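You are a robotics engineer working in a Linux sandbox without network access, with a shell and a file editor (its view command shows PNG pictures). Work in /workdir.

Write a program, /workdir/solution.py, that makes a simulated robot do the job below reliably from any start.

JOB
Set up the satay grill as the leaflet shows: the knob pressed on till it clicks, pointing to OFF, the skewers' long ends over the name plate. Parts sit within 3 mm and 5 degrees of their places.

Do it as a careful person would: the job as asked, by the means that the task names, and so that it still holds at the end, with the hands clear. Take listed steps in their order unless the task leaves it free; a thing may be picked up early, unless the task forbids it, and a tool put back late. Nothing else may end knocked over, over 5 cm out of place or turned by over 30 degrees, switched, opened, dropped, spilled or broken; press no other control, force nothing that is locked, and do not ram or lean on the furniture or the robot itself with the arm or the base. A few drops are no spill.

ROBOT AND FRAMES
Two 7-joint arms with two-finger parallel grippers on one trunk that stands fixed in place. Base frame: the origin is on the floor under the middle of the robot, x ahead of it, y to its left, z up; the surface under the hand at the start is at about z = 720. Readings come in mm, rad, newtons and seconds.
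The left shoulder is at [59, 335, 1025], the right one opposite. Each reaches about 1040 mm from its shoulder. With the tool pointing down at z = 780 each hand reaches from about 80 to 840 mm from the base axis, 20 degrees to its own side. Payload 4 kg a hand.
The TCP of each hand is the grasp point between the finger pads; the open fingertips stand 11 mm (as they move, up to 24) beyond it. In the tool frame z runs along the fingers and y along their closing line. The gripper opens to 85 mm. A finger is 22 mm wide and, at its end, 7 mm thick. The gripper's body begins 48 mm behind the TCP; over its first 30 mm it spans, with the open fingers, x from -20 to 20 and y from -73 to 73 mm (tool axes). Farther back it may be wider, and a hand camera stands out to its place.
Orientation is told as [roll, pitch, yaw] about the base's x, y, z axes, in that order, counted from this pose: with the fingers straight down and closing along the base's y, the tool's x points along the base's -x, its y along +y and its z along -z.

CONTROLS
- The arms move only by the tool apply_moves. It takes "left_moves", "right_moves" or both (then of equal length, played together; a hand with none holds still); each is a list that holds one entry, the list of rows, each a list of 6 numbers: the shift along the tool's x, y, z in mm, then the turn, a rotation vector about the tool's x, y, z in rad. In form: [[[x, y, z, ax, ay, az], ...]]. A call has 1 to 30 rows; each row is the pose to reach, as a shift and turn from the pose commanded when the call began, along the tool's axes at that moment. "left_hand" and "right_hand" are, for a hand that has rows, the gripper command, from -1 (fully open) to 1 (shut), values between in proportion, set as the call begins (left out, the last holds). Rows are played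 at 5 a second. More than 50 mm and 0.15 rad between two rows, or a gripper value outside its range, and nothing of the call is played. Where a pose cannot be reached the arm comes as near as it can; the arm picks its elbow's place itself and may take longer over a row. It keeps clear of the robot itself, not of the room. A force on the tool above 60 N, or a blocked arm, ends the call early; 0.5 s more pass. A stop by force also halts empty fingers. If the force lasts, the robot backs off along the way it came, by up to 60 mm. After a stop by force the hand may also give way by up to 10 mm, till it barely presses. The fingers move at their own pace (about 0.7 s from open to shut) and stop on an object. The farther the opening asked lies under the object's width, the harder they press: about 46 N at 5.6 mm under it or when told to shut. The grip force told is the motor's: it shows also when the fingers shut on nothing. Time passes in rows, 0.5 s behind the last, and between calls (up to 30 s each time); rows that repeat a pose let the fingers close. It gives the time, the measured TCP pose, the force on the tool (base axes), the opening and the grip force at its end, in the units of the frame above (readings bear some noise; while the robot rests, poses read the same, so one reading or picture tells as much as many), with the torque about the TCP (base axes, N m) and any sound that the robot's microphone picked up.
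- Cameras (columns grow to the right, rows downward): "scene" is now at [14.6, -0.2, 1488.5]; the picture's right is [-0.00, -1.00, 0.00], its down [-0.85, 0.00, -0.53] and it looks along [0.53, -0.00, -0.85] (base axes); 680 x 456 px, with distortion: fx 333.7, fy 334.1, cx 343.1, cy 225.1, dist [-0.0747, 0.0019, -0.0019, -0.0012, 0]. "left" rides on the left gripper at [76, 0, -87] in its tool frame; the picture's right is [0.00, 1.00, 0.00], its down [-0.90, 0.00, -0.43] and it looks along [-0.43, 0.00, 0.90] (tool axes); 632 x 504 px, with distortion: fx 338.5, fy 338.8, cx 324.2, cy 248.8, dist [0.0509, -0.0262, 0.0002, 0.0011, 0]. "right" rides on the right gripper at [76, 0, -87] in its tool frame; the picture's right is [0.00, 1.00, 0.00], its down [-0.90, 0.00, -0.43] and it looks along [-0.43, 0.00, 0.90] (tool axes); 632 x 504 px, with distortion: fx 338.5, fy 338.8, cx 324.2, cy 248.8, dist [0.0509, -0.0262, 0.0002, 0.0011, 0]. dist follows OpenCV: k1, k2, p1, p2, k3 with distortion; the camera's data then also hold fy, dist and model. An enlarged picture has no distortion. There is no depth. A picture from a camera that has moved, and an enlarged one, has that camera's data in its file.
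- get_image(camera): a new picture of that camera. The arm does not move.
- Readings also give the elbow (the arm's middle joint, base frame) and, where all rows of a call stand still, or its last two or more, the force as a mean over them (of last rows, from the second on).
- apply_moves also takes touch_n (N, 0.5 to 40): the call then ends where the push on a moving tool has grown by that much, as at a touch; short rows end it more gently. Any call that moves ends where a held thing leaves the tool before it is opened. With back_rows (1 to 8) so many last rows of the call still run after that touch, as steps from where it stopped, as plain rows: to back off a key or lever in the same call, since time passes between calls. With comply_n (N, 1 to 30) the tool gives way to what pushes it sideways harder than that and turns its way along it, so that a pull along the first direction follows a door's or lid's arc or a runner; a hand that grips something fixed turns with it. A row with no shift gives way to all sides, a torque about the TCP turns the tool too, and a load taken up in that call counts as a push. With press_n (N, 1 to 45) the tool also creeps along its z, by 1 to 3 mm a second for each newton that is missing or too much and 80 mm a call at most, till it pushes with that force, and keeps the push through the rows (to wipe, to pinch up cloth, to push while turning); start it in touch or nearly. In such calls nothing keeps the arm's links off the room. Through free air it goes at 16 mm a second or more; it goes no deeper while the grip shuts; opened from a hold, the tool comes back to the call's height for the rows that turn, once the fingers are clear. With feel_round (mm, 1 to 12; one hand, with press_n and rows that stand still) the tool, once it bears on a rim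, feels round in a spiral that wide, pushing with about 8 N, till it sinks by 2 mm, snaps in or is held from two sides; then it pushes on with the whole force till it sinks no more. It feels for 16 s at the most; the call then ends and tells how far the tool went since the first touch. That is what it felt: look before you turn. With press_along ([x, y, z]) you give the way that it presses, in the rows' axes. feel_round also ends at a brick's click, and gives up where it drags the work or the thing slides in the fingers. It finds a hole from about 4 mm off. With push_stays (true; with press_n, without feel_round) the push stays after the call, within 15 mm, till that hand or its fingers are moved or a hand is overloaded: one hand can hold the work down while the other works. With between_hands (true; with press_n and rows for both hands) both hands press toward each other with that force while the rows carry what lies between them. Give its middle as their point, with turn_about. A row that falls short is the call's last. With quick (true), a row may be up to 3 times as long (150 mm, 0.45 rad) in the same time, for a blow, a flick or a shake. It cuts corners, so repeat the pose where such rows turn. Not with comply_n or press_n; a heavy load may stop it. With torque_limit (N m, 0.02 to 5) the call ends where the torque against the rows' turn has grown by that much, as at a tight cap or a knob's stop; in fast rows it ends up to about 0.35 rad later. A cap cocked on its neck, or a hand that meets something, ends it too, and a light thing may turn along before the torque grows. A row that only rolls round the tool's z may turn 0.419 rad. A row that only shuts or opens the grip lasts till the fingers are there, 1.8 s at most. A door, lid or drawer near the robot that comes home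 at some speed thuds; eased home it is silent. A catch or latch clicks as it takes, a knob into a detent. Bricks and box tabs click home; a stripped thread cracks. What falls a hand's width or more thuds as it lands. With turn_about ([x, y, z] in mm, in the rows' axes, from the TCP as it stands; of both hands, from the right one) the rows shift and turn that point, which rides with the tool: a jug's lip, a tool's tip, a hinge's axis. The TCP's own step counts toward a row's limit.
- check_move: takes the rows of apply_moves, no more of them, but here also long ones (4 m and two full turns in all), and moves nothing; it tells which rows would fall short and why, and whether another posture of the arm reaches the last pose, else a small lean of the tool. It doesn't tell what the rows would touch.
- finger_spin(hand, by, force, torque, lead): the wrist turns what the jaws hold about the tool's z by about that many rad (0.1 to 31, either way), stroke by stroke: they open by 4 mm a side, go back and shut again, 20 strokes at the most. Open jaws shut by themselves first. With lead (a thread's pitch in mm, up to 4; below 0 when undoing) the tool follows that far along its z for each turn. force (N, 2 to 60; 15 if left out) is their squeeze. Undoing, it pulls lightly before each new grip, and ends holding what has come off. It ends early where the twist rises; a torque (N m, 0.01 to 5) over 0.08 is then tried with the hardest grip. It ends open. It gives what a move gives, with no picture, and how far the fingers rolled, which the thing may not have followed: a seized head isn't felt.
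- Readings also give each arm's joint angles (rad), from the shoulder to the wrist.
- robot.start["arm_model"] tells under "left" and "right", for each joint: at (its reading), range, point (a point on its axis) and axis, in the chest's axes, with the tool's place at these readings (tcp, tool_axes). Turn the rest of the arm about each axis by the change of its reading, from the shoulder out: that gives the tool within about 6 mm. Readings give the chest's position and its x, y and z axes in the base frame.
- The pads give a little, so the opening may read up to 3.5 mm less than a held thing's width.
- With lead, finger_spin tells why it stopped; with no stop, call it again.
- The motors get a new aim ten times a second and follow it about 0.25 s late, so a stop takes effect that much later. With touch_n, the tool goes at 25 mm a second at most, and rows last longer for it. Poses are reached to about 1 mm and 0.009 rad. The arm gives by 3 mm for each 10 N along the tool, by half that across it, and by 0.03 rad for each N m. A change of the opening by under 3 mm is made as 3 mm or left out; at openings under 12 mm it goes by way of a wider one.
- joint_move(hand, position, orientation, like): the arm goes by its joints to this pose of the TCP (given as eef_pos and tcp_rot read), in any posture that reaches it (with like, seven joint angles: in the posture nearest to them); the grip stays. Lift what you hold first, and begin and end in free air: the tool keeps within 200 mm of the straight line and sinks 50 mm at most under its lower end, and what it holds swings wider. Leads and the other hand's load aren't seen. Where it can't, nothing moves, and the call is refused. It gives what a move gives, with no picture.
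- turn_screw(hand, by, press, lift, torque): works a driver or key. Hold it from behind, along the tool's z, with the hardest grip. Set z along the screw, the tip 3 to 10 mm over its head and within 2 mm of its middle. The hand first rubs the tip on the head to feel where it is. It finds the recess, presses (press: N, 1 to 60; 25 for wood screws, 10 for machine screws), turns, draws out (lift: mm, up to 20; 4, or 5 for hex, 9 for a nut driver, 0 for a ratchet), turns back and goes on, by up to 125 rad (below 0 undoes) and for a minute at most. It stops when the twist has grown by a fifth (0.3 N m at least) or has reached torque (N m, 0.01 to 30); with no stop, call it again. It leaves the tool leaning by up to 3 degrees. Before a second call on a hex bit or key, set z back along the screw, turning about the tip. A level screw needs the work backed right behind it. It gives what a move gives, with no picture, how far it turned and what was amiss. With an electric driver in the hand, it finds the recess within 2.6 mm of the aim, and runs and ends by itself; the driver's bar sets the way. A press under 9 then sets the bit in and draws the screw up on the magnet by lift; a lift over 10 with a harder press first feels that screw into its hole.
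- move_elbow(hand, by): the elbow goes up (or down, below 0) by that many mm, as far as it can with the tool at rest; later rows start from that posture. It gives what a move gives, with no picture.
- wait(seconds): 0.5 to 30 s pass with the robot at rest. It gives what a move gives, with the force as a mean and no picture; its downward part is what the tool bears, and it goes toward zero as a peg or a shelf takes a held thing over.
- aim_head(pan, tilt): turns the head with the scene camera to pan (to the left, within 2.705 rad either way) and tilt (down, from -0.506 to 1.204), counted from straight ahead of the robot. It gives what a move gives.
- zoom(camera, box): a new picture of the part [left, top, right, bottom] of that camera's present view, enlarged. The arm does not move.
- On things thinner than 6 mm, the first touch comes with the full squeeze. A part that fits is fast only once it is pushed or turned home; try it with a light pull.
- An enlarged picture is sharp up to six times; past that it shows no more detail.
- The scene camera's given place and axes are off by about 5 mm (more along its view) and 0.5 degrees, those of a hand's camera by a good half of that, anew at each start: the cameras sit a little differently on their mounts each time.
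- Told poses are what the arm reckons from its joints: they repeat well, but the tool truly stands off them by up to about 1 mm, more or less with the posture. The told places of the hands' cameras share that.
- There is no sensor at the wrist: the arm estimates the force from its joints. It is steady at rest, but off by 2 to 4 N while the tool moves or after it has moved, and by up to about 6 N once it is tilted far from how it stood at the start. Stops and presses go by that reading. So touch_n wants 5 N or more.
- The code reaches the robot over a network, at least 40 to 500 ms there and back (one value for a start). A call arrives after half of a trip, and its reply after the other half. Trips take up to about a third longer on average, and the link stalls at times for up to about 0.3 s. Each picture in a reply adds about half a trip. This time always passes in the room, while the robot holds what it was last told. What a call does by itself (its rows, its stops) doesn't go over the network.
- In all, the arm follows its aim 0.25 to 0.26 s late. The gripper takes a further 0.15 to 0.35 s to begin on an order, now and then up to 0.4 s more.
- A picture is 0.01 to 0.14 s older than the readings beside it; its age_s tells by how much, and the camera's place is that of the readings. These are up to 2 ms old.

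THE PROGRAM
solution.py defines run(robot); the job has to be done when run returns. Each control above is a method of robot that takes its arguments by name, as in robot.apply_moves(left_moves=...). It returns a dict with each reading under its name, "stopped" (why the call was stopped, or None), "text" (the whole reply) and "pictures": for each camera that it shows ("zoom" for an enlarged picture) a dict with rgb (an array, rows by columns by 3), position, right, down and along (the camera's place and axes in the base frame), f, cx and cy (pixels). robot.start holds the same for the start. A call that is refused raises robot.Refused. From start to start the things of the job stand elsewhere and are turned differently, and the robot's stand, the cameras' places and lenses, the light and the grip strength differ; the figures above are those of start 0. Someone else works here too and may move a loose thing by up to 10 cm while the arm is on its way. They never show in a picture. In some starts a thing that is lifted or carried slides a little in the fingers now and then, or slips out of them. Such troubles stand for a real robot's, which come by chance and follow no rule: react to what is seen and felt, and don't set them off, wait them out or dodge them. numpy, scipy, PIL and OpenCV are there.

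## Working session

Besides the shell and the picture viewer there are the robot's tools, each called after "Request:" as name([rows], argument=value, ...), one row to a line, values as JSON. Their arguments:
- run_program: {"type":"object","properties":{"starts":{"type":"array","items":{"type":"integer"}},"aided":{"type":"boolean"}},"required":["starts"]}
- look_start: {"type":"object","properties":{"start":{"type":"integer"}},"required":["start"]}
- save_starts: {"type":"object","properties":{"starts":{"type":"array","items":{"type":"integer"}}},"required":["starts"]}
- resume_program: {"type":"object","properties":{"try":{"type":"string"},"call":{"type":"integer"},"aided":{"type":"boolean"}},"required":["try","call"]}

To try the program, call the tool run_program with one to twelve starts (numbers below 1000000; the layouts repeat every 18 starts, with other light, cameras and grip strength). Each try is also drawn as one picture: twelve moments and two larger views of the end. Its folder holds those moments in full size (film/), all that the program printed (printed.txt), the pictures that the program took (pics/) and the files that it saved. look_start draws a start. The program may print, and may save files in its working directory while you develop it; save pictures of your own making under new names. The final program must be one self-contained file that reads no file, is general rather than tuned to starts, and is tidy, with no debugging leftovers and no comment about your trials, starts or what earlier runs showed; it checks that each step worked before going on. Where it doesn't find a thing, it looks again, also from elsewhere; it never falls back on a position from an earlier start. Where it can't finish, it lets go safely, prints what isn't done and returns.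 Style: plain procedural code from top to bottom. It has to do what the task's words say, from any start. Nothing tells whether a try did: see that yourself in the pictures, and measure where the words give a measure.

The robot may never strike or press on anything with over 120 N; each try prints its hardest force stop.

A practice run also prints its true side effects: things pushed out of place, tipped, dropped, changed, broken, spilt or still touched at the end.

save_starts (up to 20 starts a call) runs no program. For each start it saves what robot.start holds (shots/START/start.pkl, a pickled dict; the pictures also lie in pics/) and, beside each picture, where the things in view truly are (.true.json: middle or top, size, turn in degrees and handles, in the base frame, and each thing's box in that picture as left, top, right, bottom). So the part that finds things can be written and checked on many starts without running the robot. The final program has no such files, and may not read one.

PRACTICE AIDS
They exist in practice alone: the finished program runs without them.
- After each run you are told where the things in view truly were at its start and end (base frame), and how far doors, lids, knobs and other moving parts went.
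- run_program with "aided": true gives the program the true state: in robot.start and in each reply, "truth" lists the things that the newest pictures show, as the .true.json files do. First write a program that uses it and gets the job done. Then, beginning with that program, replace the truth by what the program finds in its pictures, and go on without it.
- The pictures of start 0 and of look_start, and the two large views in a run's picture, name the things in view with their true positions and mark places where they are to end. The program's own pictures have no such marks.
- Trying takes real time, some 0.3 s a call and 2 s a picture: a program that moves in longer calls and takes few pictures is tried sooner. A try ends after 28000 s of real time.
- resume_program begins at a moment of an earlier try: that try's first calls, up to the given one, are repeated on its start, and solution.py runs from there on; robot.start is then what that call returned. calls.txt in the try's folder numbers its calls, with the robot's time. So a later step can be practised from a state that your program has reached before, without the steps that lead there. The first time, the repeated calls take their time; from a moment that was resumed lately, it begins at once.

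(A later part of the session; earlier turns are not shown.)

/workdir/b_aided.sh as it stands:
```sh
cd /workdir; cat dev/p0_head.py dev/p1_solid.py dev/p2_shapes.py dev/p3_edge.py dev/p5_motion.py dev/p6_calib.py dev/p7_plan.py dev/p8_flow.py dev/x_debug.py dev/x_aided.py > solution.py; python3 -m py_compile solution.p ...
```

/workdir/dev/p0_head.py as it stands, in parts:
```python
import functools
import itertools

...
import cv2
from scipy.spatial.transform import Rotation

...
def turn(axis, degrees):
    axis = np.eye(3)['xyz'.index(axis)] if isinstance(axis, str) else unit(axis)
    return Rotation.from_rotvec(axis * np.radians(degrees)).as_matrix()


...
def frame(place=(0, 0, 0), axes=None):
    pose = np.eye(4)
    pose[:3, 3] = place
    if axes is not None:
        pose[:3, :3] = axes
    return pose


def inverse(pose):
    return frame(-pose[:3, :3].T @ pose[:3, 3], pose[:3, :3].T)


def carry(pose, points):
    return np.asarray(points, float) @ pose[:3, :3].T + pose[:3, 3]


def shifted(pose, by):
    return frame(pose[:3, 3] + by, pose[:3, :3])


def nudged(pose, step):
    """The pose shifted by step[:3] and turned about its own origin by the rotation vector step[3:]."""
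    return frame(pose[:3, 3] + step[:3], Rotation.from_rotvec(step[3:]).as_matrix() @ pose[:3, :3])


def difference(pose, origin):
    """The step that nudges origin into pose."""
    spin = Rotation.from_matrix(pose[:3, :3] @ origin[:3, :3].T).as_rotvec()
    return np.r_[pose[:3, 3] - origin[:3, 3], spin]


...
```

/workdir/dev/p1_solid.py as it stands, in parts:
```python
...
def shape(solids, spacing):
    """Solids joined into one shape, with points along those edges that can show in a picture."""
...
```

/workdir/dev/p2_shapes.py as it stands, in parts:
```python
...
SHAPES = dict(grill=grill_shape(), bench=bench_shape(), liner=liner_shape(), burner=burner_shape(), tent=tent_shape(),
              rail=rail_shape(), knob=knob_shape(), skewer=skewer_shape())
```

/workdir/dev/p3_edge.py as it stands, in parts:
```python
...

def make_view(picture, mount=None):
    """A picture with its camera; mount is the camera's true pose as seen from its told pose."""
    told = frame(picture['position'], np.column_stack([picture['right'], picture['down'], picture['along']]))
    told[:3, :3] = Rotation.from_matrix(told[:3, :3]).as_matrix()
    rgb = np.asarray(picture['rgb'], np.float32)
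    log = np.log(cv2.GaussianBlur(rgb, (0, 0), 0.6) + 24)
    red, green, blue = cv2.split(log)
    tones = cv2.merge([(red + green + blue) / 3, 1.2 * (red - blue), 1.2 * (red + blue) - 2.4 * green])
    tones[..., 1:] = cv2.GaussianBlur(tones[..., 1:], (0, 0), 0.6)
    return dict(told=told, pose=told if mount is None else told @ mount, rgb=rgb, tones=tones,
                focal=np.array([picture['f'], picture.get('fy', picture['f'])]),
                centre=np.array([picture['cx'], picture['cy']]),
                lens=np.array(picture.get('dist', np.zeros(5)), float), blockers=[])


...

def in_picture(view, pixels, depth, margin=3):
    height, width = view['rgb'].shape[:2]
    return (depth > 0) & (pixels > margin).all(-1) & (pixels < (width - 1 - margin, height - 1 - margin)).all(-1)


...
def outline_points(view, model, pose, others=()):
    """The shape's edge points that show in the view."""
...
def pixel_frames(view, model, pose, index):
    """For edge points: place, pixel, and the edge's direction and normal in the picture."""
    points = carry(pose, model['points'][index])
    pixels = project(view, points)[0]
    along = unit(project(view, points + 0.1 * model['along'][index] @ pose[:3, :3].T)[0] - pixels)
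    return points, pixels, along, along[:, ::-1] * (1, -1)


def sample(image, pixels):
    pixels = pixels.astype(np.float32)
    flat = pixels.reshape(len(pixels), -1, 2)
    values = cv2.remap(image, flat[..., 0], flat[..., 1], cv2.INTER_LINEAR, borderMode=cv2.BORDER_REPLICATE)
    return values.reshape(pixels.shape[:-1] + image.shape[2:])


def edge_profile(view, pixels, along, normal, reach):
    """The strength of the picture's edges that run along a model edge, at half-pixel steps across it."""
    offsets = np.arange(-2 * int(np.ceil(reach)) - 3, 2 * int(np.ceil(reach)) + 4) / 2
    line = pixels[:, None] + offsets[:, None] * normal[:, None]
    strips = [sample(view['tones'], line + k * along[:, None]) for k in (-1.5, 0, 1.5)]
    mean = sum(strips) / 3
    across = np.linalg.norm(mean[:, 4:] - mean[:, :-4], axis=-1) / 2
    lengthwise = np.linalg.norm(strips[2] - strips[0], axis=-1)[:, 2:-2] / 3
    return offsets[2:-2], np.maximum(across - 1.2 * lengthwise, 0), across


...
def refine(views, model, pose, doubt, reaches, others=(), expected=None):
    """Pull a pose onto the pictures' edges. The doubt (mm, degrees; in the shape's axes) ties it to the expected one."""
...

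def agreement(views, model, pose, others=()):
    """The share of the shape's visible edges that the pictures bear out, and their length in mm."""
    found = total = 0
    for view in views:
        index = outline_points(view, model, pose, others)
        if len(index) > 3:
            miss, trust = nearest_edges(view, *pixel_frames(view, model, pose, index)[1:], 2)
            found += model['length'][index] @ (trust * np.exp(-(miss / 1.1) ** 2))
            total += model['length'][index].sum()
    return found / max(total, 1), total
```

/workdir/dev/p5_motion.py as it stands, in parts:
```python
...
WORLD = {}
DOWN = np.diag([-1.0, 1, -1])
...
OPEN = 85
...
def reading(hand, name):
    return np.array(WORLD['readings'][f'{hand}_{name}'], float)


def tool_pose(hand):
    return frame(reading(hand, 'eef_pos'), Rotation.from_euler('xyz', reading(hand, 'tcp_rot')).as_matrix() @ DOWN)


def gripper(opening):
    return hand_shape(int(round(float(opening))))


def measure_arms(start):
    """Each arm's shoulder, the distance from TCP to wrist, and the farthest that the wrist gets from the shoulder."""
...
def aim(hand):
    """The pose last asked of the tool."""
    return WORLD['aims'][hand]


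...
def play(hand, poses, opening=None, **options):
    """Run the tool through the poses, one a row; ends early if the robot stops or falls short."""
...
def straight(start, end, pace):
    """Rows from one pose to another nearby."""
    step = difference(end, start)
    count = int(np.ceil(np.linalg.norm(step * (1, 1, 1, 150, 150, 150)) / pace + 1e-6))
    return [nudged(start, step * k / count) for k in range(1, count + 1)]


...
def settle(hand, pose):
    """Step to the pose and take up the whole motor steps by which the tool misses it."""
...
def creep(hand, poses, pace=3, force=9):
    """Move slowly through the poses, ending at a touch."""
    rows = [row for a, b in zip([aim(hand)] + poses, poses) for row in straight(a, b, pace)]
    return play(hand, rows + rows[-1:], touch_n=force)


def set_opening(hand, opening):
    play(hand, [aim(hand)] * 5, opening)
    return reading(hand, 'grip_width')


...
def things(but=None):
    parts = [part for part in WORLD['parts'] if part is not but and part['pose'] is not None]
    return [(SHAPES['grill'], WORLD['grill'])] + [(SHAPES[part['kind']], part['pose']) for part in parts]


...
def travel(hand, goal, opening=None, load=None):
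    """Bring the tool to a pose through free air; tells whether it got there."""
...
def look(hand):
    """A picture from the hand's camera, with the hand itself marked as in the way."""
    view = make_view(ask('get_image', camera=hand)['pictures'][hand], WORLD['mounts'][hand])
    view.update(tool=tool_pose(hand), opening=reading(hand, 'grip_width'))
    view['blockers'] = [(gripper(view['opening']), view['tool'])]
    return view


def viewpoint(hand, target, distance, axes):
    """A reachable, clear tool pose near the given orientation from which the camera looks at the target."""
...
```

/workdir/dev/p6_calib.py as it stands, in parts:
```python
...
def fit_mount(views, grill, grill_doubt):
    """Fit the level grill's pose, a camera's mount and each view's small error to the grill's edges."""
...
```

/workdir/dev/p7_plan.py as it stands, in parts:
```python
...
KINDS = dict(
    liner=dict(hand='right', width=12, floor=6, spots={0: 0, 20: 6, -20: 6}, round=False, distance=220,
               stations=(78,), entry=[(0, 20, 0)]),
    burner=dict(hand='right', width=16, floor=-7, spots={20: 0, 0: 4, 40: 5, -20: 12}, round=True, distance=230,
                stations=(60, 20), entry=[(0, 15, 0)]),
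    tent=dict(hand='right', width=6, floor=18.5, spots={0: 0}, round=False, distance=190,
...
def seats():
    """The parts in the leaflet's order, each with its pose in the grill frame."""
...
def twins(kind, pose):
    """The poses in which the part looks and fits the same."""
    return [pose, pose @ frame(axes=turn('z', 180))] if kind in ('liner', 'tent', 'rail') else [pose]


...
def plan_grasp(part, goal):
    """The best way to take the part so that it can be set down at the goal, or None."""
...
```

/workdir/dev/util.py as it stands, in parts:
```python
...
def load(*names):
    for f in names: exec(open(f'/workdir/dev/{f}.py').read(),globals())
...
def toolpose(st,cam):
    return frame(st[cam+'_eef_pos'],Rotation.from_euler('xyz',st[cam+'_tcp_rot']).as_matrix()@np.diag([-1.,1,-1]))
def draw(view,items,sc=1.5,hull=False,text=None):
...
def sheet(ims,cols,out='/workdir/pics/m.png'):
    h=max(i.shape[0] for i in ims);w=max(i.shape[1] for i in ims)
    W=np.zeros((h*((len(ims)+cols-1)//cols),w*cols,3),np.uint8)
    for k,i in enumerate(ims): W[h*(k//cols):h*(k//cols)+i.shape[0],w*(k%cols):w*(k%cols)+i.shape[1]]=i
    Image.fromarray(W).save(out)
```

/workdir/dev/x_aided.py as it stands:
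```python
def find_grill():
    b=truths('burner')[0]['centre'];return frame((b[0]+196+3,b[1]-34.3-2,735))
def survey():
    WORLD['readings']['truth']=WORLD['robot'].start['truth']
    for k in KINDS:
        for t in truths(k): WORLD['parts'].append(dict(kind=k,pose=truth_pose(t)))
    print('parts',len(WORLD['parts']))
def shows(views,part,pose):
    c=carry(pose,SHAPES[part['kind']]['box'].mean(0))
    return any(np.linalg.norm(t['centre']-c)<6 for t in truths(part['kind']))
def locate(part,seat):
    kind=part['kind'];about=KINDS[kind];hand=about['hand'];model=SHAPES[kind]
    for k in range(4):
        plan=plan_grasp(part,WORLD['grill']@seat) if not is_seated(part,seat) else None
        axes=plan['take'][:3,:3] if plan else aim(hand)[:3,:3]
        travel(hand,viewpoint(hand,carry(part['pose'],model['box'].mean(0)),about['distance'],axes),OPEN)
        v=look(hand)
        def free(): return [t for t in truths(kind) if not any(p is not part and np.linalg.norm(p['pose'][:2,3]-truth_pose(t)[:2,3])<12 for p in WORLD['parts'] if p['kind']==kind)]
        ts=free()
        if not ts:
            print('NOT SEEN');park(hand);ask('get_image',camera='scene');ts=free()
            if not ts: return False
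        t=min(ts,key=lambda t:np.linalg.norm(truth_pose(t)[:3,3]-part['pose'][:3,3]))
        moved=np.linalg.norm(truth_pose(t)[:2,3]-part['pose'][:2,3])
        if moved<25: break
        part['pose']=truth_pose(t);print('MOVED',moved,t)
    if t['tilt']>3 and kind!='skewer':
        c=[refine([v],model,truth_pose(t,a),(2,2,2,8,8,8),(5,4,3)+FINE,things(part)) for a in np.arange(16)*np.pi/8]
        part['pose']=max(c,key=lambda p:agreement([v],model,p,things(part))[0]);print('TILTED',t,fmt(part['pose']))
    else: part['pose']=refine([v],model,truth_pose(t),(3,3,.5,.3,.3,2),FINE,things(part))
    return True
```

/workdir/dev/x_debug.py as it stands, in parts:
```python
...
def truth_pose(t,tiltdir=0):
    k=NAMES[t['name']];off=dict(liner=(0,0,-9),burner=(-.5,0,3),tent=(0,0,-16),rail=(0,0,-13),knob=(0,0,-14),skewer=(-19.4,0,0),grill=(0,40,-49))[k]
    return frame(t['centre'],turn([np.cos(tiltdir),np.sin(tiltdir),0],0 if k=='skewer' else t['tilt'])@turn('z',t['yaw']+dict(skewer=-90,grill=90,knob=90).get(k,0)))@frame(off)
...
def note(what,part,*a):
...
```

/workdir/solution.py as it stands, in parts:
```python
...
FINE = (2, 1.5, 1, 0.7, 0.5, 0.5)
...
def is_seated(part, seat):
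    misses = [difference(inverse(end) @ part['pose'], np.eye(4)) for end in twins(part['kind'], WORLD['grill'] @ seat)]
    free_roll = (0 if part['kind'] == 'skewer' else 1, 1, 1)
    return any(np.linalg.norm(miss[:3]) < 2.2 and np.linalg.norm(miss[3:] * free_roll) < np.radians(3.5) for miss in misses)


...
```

View /workdir/runs/008_start5/film.png

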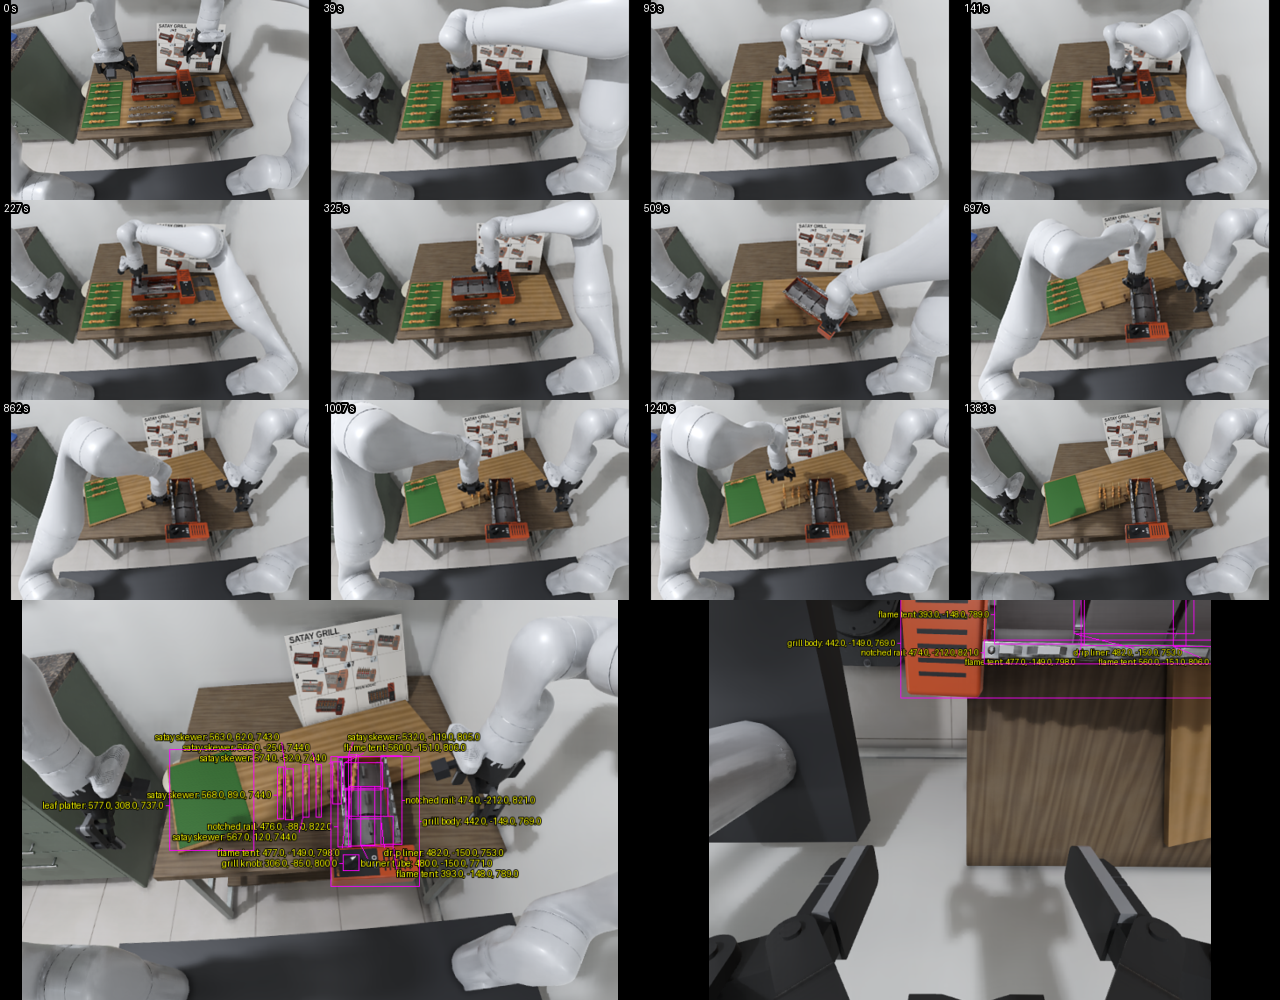

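```bash
cd /workdir; export OMP_NUM_THREADS=1 OPENBLAS_NUM_THREADS=1; cat > dev/c3.py <<'EOF'
import numpy as np,cv2
exec(open('/workdir/dev/util.py').read())
load('p0_head','p1_solid','p2_shapes','p3_edge','p5_motion','p6_calib')
np.set_printoptions(suppress=True,linewidth=200,precision=2)
L=pickle.load(open('runs/008_start5/log.pkl','rb'))
G=frame((585,-4.3,735));ims=[];V=[]
def fd(d): return f"{d[:3].round(2)} {np.degrees(d[3:]).round(2)}"
for i in range(10):
    p=L[i];v=make_view(p);h=p['cam'];tool=toolpose(p['st'],h);v['blockers']=[(gripper(p['st'][h+'_grip_width']),tool)];V.append(v)
    best=[]
    for s in [(0,0),(3,0),(-3,0),(0,3),(0,-3)]:
        g=refine([v],SHAPES['grill'],shifted(G,(*s,0)),(5,5,5,1,1,1),(5,4,3,2.5,2,1.5,1,1,.7,.7,.5,.5))
        best.append((agreement([v],SHAPES['grill'],g)[0],g))
    g=max(best,key=lambda b:b[0])[1]
    d=difference(inverse(v['told'])@G@inverse(g)@v['told'],np.eye(4))
    print(i,h,fd(d),'| world',fd(difference(g,G)),np.round([b[0] for b in best],2))
    ims.append(draw(v,[(SHAPES['grill'],g)],.75))
sheet(ims,4)
for vs in (V[:5],V[5:]):
  for g0 in (G,L[0]['grill'],L[5]['grill']):
    m,g=fit_mount(vs,g0,5);print(fd(difference(m,np.eye(4))),fd(difference(g,G)),[round(agreement([v],SHAPES['grill'],g)[0],2) for v in vs])
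EOF
python3 dev/c3.py
```

```text
0 left [-0.28 -1.   -0.21] [ 0.08 -0.08  0.65] | world [-0.03  1.41  0.35] [ 0.08 -0.21  0.63] [0.81 0.81 0.78 0.81 0.63]
1 left [-1.22 -1.59 -0.86] [-0.03 -0.08  0.64] | world [-2.45 -0.31 -0.87] [-0.08  0.03  0.64] [0.73 0.36 0.73 0.73 0.73]
2 left [-0.9  -1.23 -1.02] [ 0.2  -0.27  0.59] | world [-1.35 -1.88 -0.09] [0.01 0.2  0.65] [0.68 0.41 0.68 0.54 0.68]
3 left [-2.03 -2.74 -1.39] [ 0.01 -0.01  0.6 ] | world [-3.69 -1.75 -1.37] [-0.    0.02  0.6 ] [0.59 0.3  0.73 0.36 0.73]
4 left [-1.1  -3.48 -1.91] [0.06 0.06 0.63] | world [ 0.23 -4.36 -0.09] [-0.06  0.32  0.54] [0.59 0.59 0.33 0.53 0.73]
5 right [-2.99 -3.57 -0.49] [-0.35  0.14 -0.36] | world [ 2.86 -1.38  0.81] [ 0.35 -0.03 -0.39] [0.72 0.72 0.31 0.53 0.72]
6 right [-3.72 -3.41  0.87] [-0.44  0.05 -0.4 ] | world [ 2.16 -2.81  0.97] [ 0.35 -0.28 -0.4 ] [0.76 0.76 0.36 0.57 0.76]
7 right [-3.86 -2.33  0.76] [-0.34  0.24 -0.35] | world [ 1.4  -2.83  1.33] [ 0.07 -0.34 -0.42] [0.67 0.49 0.52 0.49 0.67]
8 right [-3.78 -1.32  0.55] [-0.24  0.1  -0.38] | world [-0.07 -3.38  0.61] [ 0.11 -0.23 -0.39] [0.7  0.37 0.7  0.49 0.71]
9 right [-2.46 -0.68  1.22] [-0.15  0.27 -0.35] | world [-0.83 -0.78  1.01] [-0.15 -0.09 -0.43] [0.75 0.38 0.75 0.62 0.62]
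[-2.01 -1.82  2.17] [0.12 0.21 0.02] [-0.01 -0.45 -2.53] [-0.    0.    0.62] [np.float64(0.8), np.float64(0.73), np.float64(0.68), np.float64(0.57), np.float64(0.59)]
[-0.64  1.57 -2.89] [ 0.21  0.02 -0.38] [ 0.77 -0.15  2.4 ] [-0.   -0.    0.92] [np.float64(0.74), np.float64(0.36), np.float64(0.64), np.float64(0.3), np.float64(0.59)]
[-1.96  0.25 -0.96] [ 0.17  0.14 -0.04] [0.09 0.22 1.07] [-0.01 -0.    0.73] [np.float64(0.8), np.float64(0.73), np.float64(0.68), np.float64(0.3), np.float64(0.59)]
[-2.26 -2.22  0.6 ] [-0.28  0.1  -0.12] [ 0.75 -1.48 -0.05] [ 0.   -0.   -0.27] [np.float64(0.72), np.float64(0.76), np.float64(0.67), np.float64(0.7), np.float64(0.74)]
[-0.69 -3.08  1.12] [-0.33 -0.05 -0.14] [ 1.81 -1.9  -0.48] [ 0.    0.   -0.11] [np.float64(0.72), np.float64(0.76), np.float64(0.65), np.float64(0.7), np.float64(0.41)]
[-0.01 -3.55  1.16] [-0.39 -0.21 -0.08] [ 2.04 -1.36 -0.26] [-0.    0.   -0.17] [np.float64(0.69), np.float64(0.73), np.float64(0.6), np.float64(0.52), np.float64(0.43)]
```

View /workdir/pics/m.png

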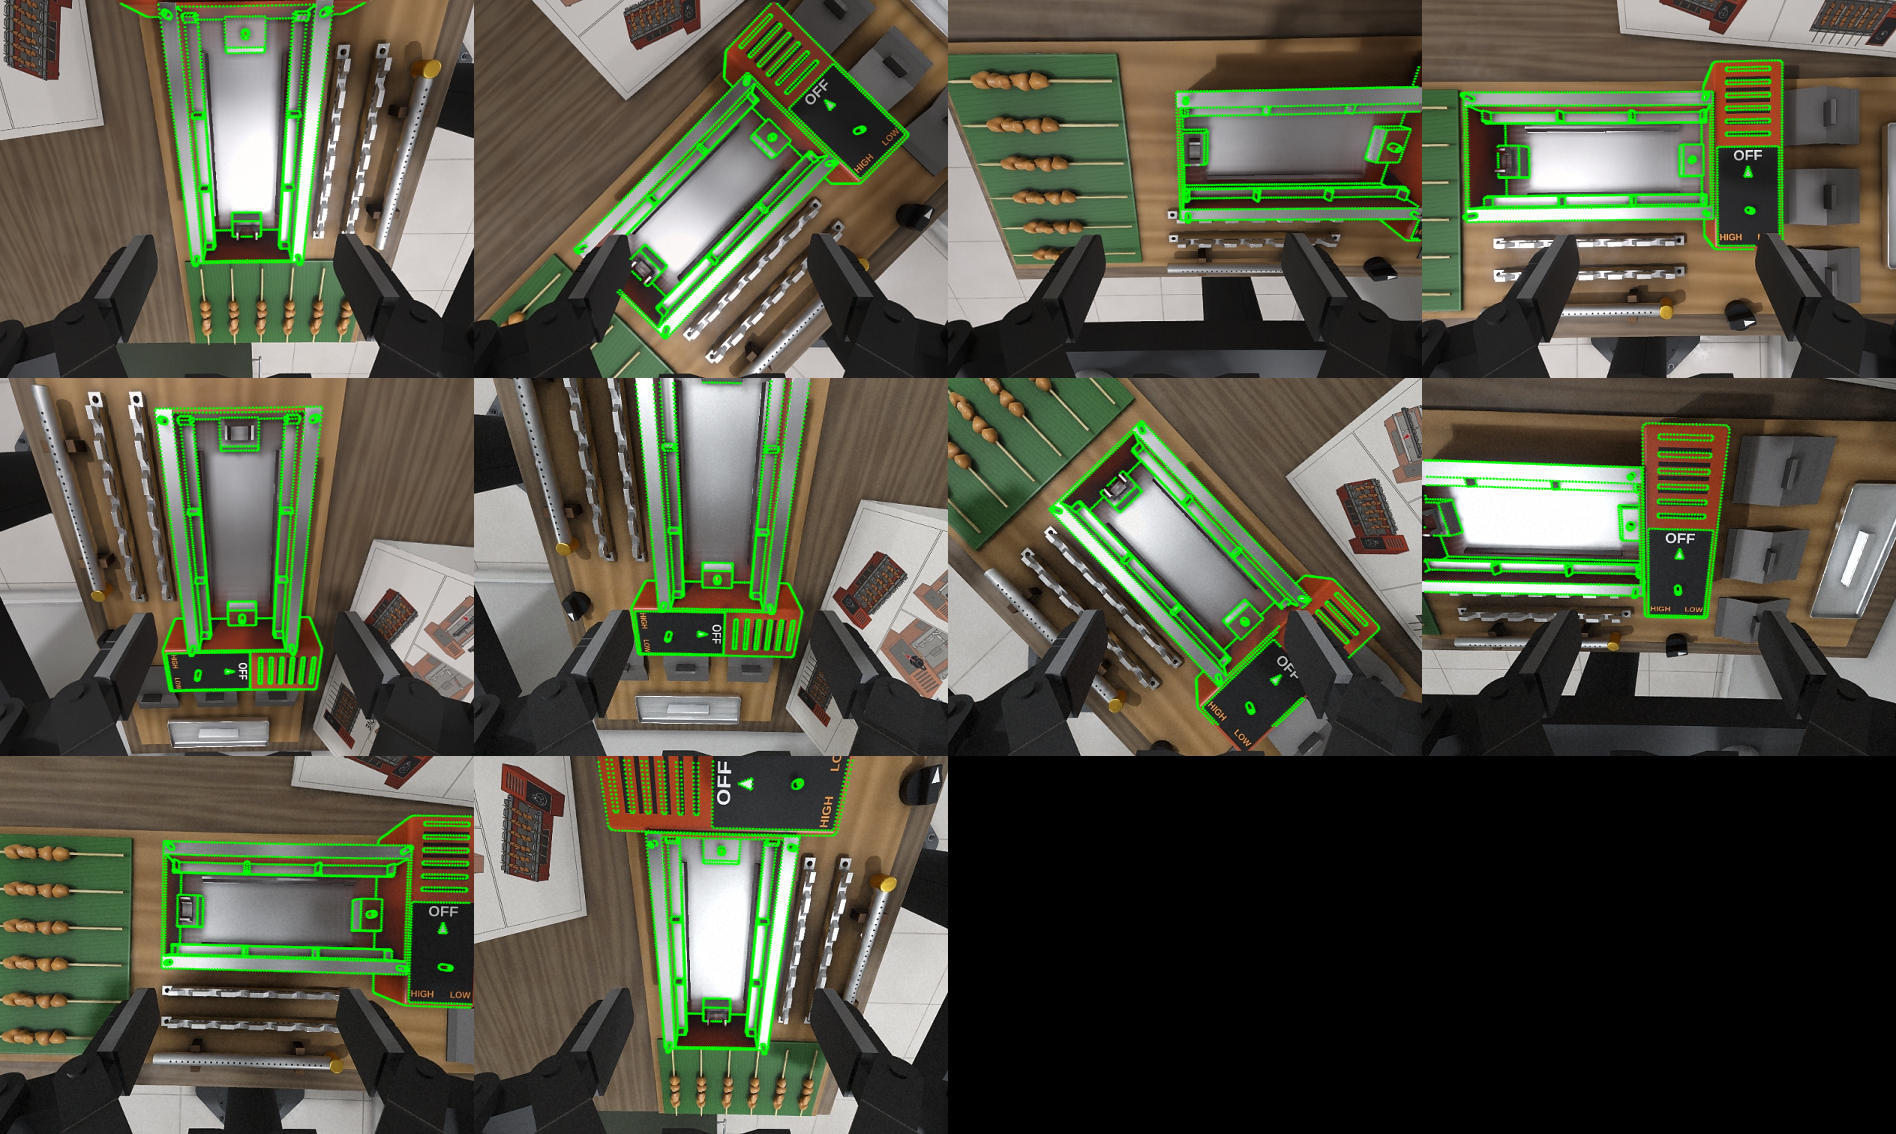

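```bash
cd /workdir; export OMP_NUM_THREADS=1 OPENBLAS_NUM_THREADS=1; cp dev/p3_edge.py dev/old_p3_edge.py; python3 - <<'EOF'
s=open('/workdir/dev/p0_head.py').read()
s=s.replace("from scipy.spatial.transform import Rotation","from scipy.ndimage import grey_dilation\nfrom scipy.optimize import least_squares\nfrom scipy.spatial.transform import Rotation")
open('/workdir/dev/p0_head.py','w').write(s)
s=open('/workdir/dev/p3_edge.py').read()
a=s.index("def make_view"); b=s.index("def in_picture")
s=s[:a]+'''RANDOM = np.random.default_rng(0)


def make_view(picture, mount=None):
    """A picture freed of distortion, with its camera; mount is the camera's true pose as seen from its told pose."""
    told = frame(picture['position'], np.column_stack([picture['right'], picture['down'], picture['along']]))
    told[:3, :3] = Rotation.from_matrix(told[:3, :3]).as_matrix()
    rgb = np.asarray(picture['rgb'], np.float32)
    lens = np.array([[picture['f'], 0, picture['cx']], [0, picture.get('fy', picture['f']), picture['cy']], [0, 0, 1]])
    if np.any(picture.get('dist')):
        bent, dist, size = lens, np.array(picture['dist'], float), rgb.shape[1::-1]
        lens = cv2.getOptimalNewCameraMatrix(bent, dist, size, 0)[0]
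        maps = cv2.initUndistortRectifyMap(bent, dist, None, lens, size, cv2.CV_32FC1)
        rgb = cv2.remap(rgb, *maps, cv2.INTER_LANCZOS4, borderMode=cv2.BORDER_REPLICATE).clip(0, 255)
    red, green, blue = cv2.split(np.log(cv2.GaussianBlur(rgb, (0, 0), 0.6) + 24))
    tones = cv2.merge([(red + green + blue) / 3, 1.2 * (red - blue), 1.2 * (red + blue) - 2.4 * green])
    tones[..., 1:] = cv2.GaussianBlur(tones[..., 1:], (0, 0), 0.6)
    return dict(told=told, pose=told if mount is None else told @ mount, lens=lens, rgb=rgb, tones=tones, blockers=[])


def project(view, points):
    """Pixels and depths of points."""
    seen = carry(inverse(view['pose']), points) @ view['lens'].T
    return seen[..., :2] / np.maximum(seen[..., 2:], 1), seen[..., 2]


'''+s[b:]
s=s.replace("return (depth > 0) &","return (depth > 20) &")
a=s.index("def edge_profile"); 
s=s[:a]+'''def edge_peaks(view, pixels, along, normal, reach):
    """The picture's edges that run along a model edge, at half-pixel steps across it: offsets, trust and strength."""
    offsets = np.arange(-2 * int(np.ceil(reach)) - 3, 2 * int(np.ceil(reach)) + 4) / 2
    line = pixels[:, None] + offsets[:, None] * normal[:, None]
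    strips = [sample(view['tones'], line + k * along[:, None]) for k in (-1.5, 0, 1.5)]
    mean = sum(strips) / 3
    across = np.linalg.norm(mean[:, 4:] - mean[:, :-4], axis=-1) / 2
    lengthwise = np.linalg.norm(strips[2] - strips[0], axis=-1)[:, 3:-3] / 3
    before, middle, after = across[:, :-2], across[:, 1:-1], across[:, 2:]
    clean = np.maximum(middle - 1.2 * lengthwise, 0) * (middle >= before) * (middle > after)
    fine = np.clip(0.25 * (before - after) / np.minimum(before - 2 * middle + after, -1e-6), -0.3, 0.3)
    return offsets[3:-3] + fine, clean ** 2 / (clean ** 2 + 0.025 ** 2), middle


def nearest_edges(view, pixels, along, normal, reach):
    """For each point the offset of the likeliest edge within reach, and the trust in it."""
    offsets, trust, strength = edge_peaks(view, pixels, along, normal, reach)
    best = np.arange(len(pixels)), (trust * (0.15 + strength) ** 0.5 * np.exp(-(offsets / reach) ** 2)).argmax(1)
    return offsets[best], trust[best]


def edge_slopes(view, pose, points, normal):
    """How many pixels the points move across their edges as the pose is nudged."""
    pixels = project(view, points)[0]
    slopes = np.stack([((project(view, points + 0.05 * e)[0] - pixels) * normal).sum(1) / 0.05 for e in np.eye(3)], 1)
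    return np.c_[slopes, np.cross(points - pose[:3, 3], slopes)]


def doubt_axes(pose, doubt):
    """The nudges that stand for a doubt given in mm and degrees along the pose's own axes."""
    return np.kron(np.eye(2), pose[:3, :3]) * np.r_[doubt[:3], np.radians(doubt[3:])]


def sweep(views, model, pose, doubt, others=()):
    """The pose within the doubt whose edges meet most of the pictures' edges."""
    axes, rows, peaks, lengths = doubt_axes(pose, doubt), [], [], []
    for view in views:
        index = outline_points(view, model, pose, others)
        index = index[::1 + len(index) // 400]
        if len(index) > 3:
            points, pixels, along, normal = pixel_frames(view, model, pose, index)
            rows.append(edge_slopes(view, pose, points, normal) @ axes)
            peaks.append(edge_peaks(view, pixels, along, normal, 32)[1])
            lengths.append(model['length'][index])
    if not rows:
        return pose
    rows, peaks, lengths = map(np.concatenate, (rows, peaks, lengths))
    scale, tries = np.linalg.norm(rows, axis=1).mean(), np.zeros((1, 6))
    for spread in (1.2, 0.5, 0.2, 0.08):
        tries = np.r_[tries, tries[RANDOM.integers(len(tries), size=2000)] + spread * RANDOM.normal(size=(2000, 6))]
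        width = np.clip(0.5 * spread * scale, 1.2, 4)
        wide = grey_dilation(peaks, structure=-(np.arange(-8, 9)[None] / 2 / width) ** 2)
        cells = np.clip(np.rint(2 * tries @ rows.T).astype(int) + 64, 0, 128)
        merit = wide[np.arange(len(rows)), cells] @ lengths / max(lengths.sum(), 100) - 0.006 * (tries ** 2).sum(1)
        tries = tries[np.argsort(-merit)[:60]]
    return nudged(pose, axes @ tries[0])


def refine(views, model, pose, doubt, others=(), expected=None):
    """Pull a nearly right pose onto the pictures' edges; the doubt ties it to the expected one."""
    expected = pose if expected is None else expected
    axes = doubt_axes(expected, doubt)
    tie = np.linalg.inv(axes @ axes.T)
    shown = [outline_points(view, model, pose, others) for view in views]
    for reach in (3, 2.5, 2, 1.5, 1.2, 1.2):
        stiffness, pull = tie.copy(), tie @ difference(expected, pose)
        for view, index in zip(views, shown):
            if len(index) > 3:
                points, pixels, along, normal = pixel_frames(view, model, pose, index)
                rows = edge_slopes(view, pose, points, normal)
                miss, trust = nearest_edges(view, pixels, along, normal, reach)
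                share = model['length'][index] / max(model['length'][index].sum(), 100)
                weight = 200 * share * trust / (1 + (2 * miss / reach) ** 2) ** 2
                stiffness += rows.T @ (rows * weight[:, None])
                pull += rows.T @ (weight * miss)
        pose = nudged(pose, np.linalg.solve(stiffness, pull))
    return pose


def align(views, model, pose, doubt, others=()):
    """Fit a pose that is known within the doubt to the pictures."""
    return refine(views, model, sweep(views, model, pose, doubt, others), doubt, others, pose)


'''+s[s.index("def agreement"):]
open('/workdir/dev/p3_edge.py','w').write(s)
EOF
cat > dev/p6_calib.py <<'EOF'


# ---------------------------------------------------------------- the grill's place and the cameras' mounts

def fit_mount(views, grill):
    """Find the grill in each view by itself; then the camera's mount and the level grill's pose that explain them all."""
    model, sightings = SHAPES['grill'], []
    for view in views:
        pose = align([view], model, grill, (5, 5, 2.5, 0.3, 0.3, 0.7))
        pose = align([view], model, pose, (1.5, 1.5, 1.5, 0.4, 0.4, 0.4))
        if agreement([view], model, pose)[0] > 0.45:
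            sightings.append((view['told'], inverse(view['pose']) @ pose))

    def unpack(x):
        return nudged(np.eye(4), x[:6]), nudged(grill, np.r_[x[6:9], 0, 0, x[9]])

    def misfit(x):
        mount, pose = unpack(x)
        misses = [difference(told @ mount @ seen, pose) / np.repeat([0.5, 0.0012], 3) for told, seen in sightings]
        return np.concatenate(misses + [x / np.r_[[2.5] * 3, [0.005] * 3, 20, 20, 3, 0.05]])

    return (*unpack(least_squares(misfit, np.zeros(10), loss='soft_l1', f_scale=2).x), len(sightings))


def calibrate(hand):
    """Look at the grill from several places and sides, to learn its pose and how the hand's camera sits."""
    side, views = (1 if hand == 'left' else -1), []
    for yaw, pitch, x, y in ((90, 0, 0, 60), (135, 25, 0, 0), (180, 0, -40, 140), (180, 25, -40, -60), (270, 0, 0, 0)):
        axes = WORLD['grill'][:3, :3] @ turn('z', side * yaw) @ turn('y', pitch) @ DOWN
        travel(hand, viewpoint(hand, carry(WORLD['grill'], (x, side * y - 20, 70)), 290, axes), OPEN)
        views.append(look(hand))
    WORLD['mounts'][hand], WORLD['grill'], count = fit_mount(views, WORLD['grill'])
    return views
EOF
cat > dev/c3.py <<'EOF'
import numpy as np,cv2
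exec(open('/workdir/dev/util.py').read())
load('p0_head','p1_solid','p2_shapes','p3_edge','p5_motion','p6_calib')
np.set_printoptions(suppress=True,linewidth=200,precision=2)
L=pickle.load(open('runs/008_start5/log.pkl','rb'))
G=frame((585,-4.3,735));ims=[];V=[]
def fd(d): return f"{d[:3].round(2)} {np.degrees(d[3:]).round(2)}"
for i in range(10):
    p=L[i];v=make_view(p);h=p['cam'];tool=toolpose(p['st'],h);v['blockers']=[(gripper(p['st'][h+'_grip_width']),tool)];V.append(v)
    best=[];t=time.time()
    for s in [(0,0),(7,0),(-7,0),(0,7),(0,-7),(9,9),(-9,9)]:
        g=align([v],SHAPES['grill'],shifted(G,(*s,0)),(5,5,2.5,.3,.3,.7));g=align([v],SHAPES['grill'],g,(1.5,1.5,1.5,.4,.4,.4))
        best.append((agreement([v],SHAPES['grill'],g)[0],g))
    g=max(best,key=lambda b:b[0])[1]
    d=difference(inverse(v['told'])@G@inverse(g)@v['told'],np.eye(4))
    print(i,h,fd(d),'| world',fd(difference(g,G)),np.round([b[0] for b in best],2),round((time.time()-t)/7,2))
for vs in (V[:5],V[5:]):
  for g0 in (G,L[0]['grill'],L[5]['grill']):
    m,g,n=fit_mount(vs,g0);print(fd(difference(m,np.eye(4))),fd(difference(g,G)),n)
EOF
python3 dev/c3.py
```

```text
0 left [ 0.09 -1.06 -0.21] [ 0.07 -0.15  0.62] | world [-0.12  1.43  0.37] [ 0.07 -0.13  0.63] [0.81 0.81 0.81 0.81 0.81 0.81 0.81] 0.2
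1 left [-1.3  -1.47 -0.85] [-0.01 -0.07  0.64] | world [-2.46 -0.31 -0.85] [-0.05  0.04  0.64] [0.73 0.73 0.73 0.73 0.73 0.73 0.73] 0.21
2 left [-0.96 -1.54 -0.95] [ 0.14 -0.26  0.59] | world [-1.26 -1.88 -0.01] [0.02 0.14 0.65] [0.68 0.68 0.68 0.68 0.68 0.68 0.68] 0.18
3 left [-2.01 -2.84 -1.42] [-0.01 -0.02  0.6 ] | world [-3.65 -1.75 -1.39] [-0.01 -0.01  0.6 ] [0.73 0.73 0.73 0.73 0.73 0.73 0.73] 0.22
4 left [-0.57 -3.41 -1.88] [ 0.08 -0.04  0.59] | world [ 0.34 -4.38 -0.07] [-0.08  0.22  0.55] [0.74 0.74 0.74 0.74 0.74 0.74 0.74] 0.23
5 right [-3.04 -3.42 -0.52] [-0.32  0.15 -0.36] | world [ 2.86 -1.42  0.73] [ 0.32 -0.02 -0.39] [0.73 0.73 0.73 0.73 0.73 0.73 0.73] 0.19
6 right [-3.78 -2.59  0.86] [-0.3   0.07 -0.4 ] | world [ 2.05 -2.83  0.94] [ 0.26 -0.16 -0.4 ] [0.76 0.76 0.76 0.76 0.76 0.76 0.76] 0.23
7 right [-3.96 -1.98  0.65] [-0.27  0.25 -0.35] | world [ 1.29 -2.83  1.24] [ 0.09 -0.27 -0.43] [0.67 0.67 0.67 0.67 0.67 0.67 0.67] 0.2
8 right [-3.65 -1.09  0.51] [-0.19  0.08 -0.39] | world [-0.11 -3.39  0.55] [ 0.08 -0.19 -0.39] [0.7  0.7  0.7  0.7  0.7  0.7  0.47] 0.22
9 right [-2.34 -0.65  1.2 ] [-0.15  0.25 -0.35] | world [-0.85 -0.78  0.99] [-0.15 -0.07 -0.42] [0.75 0.75 0.75 0.75 0.75 0.75 0.75] 0.21
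[-0.32 -2.53 -0.25] [ 0.05 -0.05  0.41] [ 0.14 -1.55 -0.78] [0.   0.   0.22] 5
[-0.33 -2.54 -0.26] [ 0.05 -0.05  0.41] [ 0.14 -1.55 -0.78] [0.   0.   0.22] 5
[-0.33 -2.48 -0.5 ] [ 0.05 -0.05  0.42] [ 0.12 -1.53 -0.5 ] [-0.   -0.    0.21] 5
[-2.34 -2.13  0.73] [-0.23  0.08 -0.09] [ 0.94 -1.14 -0.17] [ 0.   0.  -0.3] 5
[-2.33 -2.16  0.75] [-0.24  0.08 -0.08] [ 0.95 -1.14 -0.18] [ 0.    0.   -0.31] 5
[-2.37 -2.07  0.47] [-0.24  0.09 -0.11] [ 0.91 -1.15  0.13] [-0.   -0.   -0.28] 5
```

```bash
cd /workdir; cat > dev/p8_flow.py <<'EOF'


# ---------------------------------------------------------------- picking up and setting down

HOVER = 42


def holds(part):
    about = KINDS[part['kind']]
    return abs(reading(about['hand'], 'grip_width') - about['width']) < min(2.5, about['width'] / 2)


def let_go(hand, opening):
    """Open the fingers a little and draw them out along their own line."""
    set_opening(hand, opening)
    creep(hand, [aim(hand) @ frame((0, 0, -HOVER))], 6, 15)


def pick(part, plan):
    """Take the part and lift it, unless it has left its place; tells whether the hand holds it."""
    about, model = KINDS[part['kind']], SHAPES[part['kind']]
    hand, grip = about['hand'], inverse(part['pose']) @ plan['take']
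    set_opening(hand, plan['opening'])
    if not travel(hand, plan['take'] @ frame((0, 0, -HOVER)), plan['opening']):
        return False
    view = look(hand)
    pose = align([view], model, part['pose'], (1, 1, 0.4, 0.2, 0.2, 0.3), things(part))
    note('hover', part, view, pose)
    if not shows([view], part, pose):
        return False
    take = pose @ grip
    settle(hand, take @ frame((0, 0, -24)))
    creep(hand, [take], 4)
    off = inverse(take) @ tool_pose(hand)
    if off[2, 3] > -3:
        set_opening(hand, 0)
    if off[2, 3] > -3 and holds(part):
        part['pose'], part['held'] = pose, inverse(plan['grip'] @ frame(off[:3, 3] * (1, 0, 1)))
        part['fast'] = bool(creep(hand, [shifted(aim(hand), (0, 0, HOVER))], 5, 12)['stopped'])
        if not part['fast'] and follow_hold(part, look(hand)):
            return True
    let_go(hand, plan['opening'])
    return False


def follow_hold(part, view):
    """Learn from the picture how the part lies in the fingers now; tells whether it is still there."""
    if not holds(part):
        note('LOST', part)
        return False
    kind, model = part['kind'], SHAPES[part['kind']]
    doubt = (0.3, 0.7, 0.3, 0.1, 0.2, 0.3) if kind == 'skewer' else (3, 0.7, 3, 2 if kind == 'burner' else 0.1, 3, 0.2)
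    pose = align([view], model, view['tool'] @ part['held'], doubt, things(part))
    note('held', part, view, pose)
    part['held'] = inverse(view['tool']) @ pose
    return True


def grill_in(view, part, pose):
    """The grill's pose as this view has it, with the part at the given pose."""
    around = things(part)[1:] + [(SHAPES[part['kind']], pose)]
    grill = align([view], SHAPES['grill'], WORLD['grill'], (1.2, 1.2, 0.5, 0.05, 0.05, 0.25), around)
    note('grill', part, view, grill, around)
    return grill


def over_seat(grill, seat, shift, height, roll):
    return grill @ frame(seat[:3, 3] + (shift, 0, height), turn('y', roll) @ seat[:3, :3])


def press_home(hand):
    """Push the knob down its shaft, ever harder, till it is heard to snap on."""
    for force in (20, 32, 45):
        if re.search('snap|click', play(hand, [aim(hand)] * 10, press_n=force)['text']):
            return True
    start = aim(hand)
    rows = straight(start, shifted(start, (0, 0, -16)), 2)
    return bool(re.search('snap|click', play(hand, rows + rows[-1:] * 4 + rows[::-2] + [start])['text']))


def deliver(part, seat):
    """Carry the held part over its seat and lower it in; tells whether it went in."""
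    kind, about = part['kind'], KINDS[part['kind']]
    hand, grill = about['hand'], WORLD['grill']
    if not travel(hand, over_seat(grill, seat, 0, about['stations'][0], 0) @ inverse(part['held']), load=part):
        return False
    for attempt in range(4):
        for height in about['stations'][-1 if attempt else 0:]:
            creep(hand, [over_seat(grill, seat, 0, height, 0) @ inverse(part['held'])], 5)
            view = look(hand)
            if not follow_hold(part, view):
                return False
            grill = grill_in(view, part, view['tool'] @ part['held'])
        way = [over_seat(grill, seat, *point) @ inverse(part['held']) for point in about['entry'] + [(0, -0.5, 0)]]
        settle(hand, way[0])
        creep(hand, way[1:])
        rest = (inverse(grill @ seat) @ tool_pose(hand) @ part['held'])[2, 3]
        note('down', part, inverse(grill @ seat) @ tool_pose(hand) @ part['held'])
        if kind == 'knob' and rest < 7:
            part['fast'] = press_home(hand)
            note('pressed', part, inverse(grill @ seat) @ tool_pose(hand) @ part['held'])
            return True
        if rest < 2.5:
            return holds(part)
        creep(hand, [pose for pose in way[:0:-1] if pose[2, 3] > aim(hand)[2, 3]] + way[:1], 5, 15)
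    return False


def put_back(part):
    """Set the held part down where it was taken from."""
    hand = KINDS[part['kind']]['hand']
    place = part['pose'] @ inverse(part['held'])
    if travel(hand, shifted(place, (0, 0, HOVER)), load=part):
        creep(hand, [shifted(place, (0, 0, -1))], 4)


def sits(part, seat, grill, slack=2.2):
    misses = [difference(inverse(end) @ part['pose'], np.eye(4)) for end in twins(part['kind'], grill @ seat)]
    counted = (0 if part['kind'] == 'skewer' else 1, 1, 1)
    return any(np.linalg.norm(miss[:3]) < slack and np.linalg.norm(miss[3:] * counted) < np.radians(1.6 * slack) for miss in misses)


def fit_part(part, seat):
    """Bring one part to its seat, checking with the camera after each go; tells whether it sits."""
    about = KINDS[part['kind']]
    hand = about['hand']
    for attempt in range(4):
        view = locate(part, seat)
        if view is None:
            return False
        grill = grill_in(view, part, part['pose']) if sits(part, seat, WORLD['grill'], 6) else WORLD['grill']
        note('located', part, inverse(grill @ seat) @ part['pose'])
        if sits(part, seat, grill) and (part['kind'] != 'knob' or part['fast']):
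            return True
        plan = plan_grasp(part, WORLD['grill'] @ seat) if attempt < 3 else None
        note('plan', part, plan)
        if plan is None:
            return False
        if pick(part, plan):
            if deliver(part, inverse(WORLD['grill']) @ plan['goal']):
                part['pose'] = plan['goal']
            elif holds(part):
                put_back(part)
            let_go(hand, about['width'] + 9)
    return False


def park(hand):
    side = 1 if hand == 'left' else -1
    travel(hand, frame((330, 25 + side * 325, 1000), turn('z', side * 90) @ DOWN), OPEN)


def run(robot):
    WORLD.update(robot=robot, readings=dict(robot.start), arms=measure_arms(robot.start), parts=[],
                 mounts=dict(left=np.eye(4), right=np.eye(4)))
    WORLD['aims'] = {hand: tool_pose(hand) for hand in ('left', 'right')}
    WORLD['grill'] = WORLD['bench'] = find_grill()
    park('right')
    calibrate('left')
    note('cal', None, 'left')
    park('left')
    calibrate('right')
    note('cal', None, 'right')
    WORLD['bench'] = WORLD['grill']
    survey()
    busy = 'right'
    for kind, seat in seats():
        if KINDS[kind]['hand'] != busy:
            park(busy)
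            busy = KINDS[kind]['hand']
        part = min((p for p in WORLD['parts'] if p['kind'] == kind and 'seat' not in p), key=lambda p: p['pose'][0, 3])
        part['seat'] = seat
        if not fit_part(part, seat):
            print('NOT DONE', kind)
    park(busy)
EOF
sed -i 's/^import itertools$/import itertools\nimport re/' dev/p0_head.py
python3 - <<'EOF'
s=open('/workdir/dev/x_aided.py').read()
s=s.replace("not is_seated(part,seat)","not sits(part,seat,WORLD['grill'],6)").replace("if not ts: return False","if not ts: return None")
s=s.replace("refine([v],model,truth_pose(t,a),(2,2,2,8,8,8),(5,4,3)+FINE,things(part))","align([v],model,truth_pose(t,a),(2,2,2,5,5,5),things(part))")
s=s.replace("refine([v],model,truth_pose(t),(3,3,.5,.3,.3,2),FINE,things(part))\n    return True","align([v],model,truth_pose(t),(3,3,.7,.3,.3,2),things(part))\n    return v")
open('/workdir/dev/x_aided.py','w').write(s)
s=open('/workdir/dev/p5_motion.py').read()
s=s.replace("rows + rows[-1:], touch_n","rows + rows[-1:] * 2, touch_n")
open('/workdir/dev/p5_motion.py','w').write(s)
EOF
sh b_aided.sh
```

```text
(no output)
```

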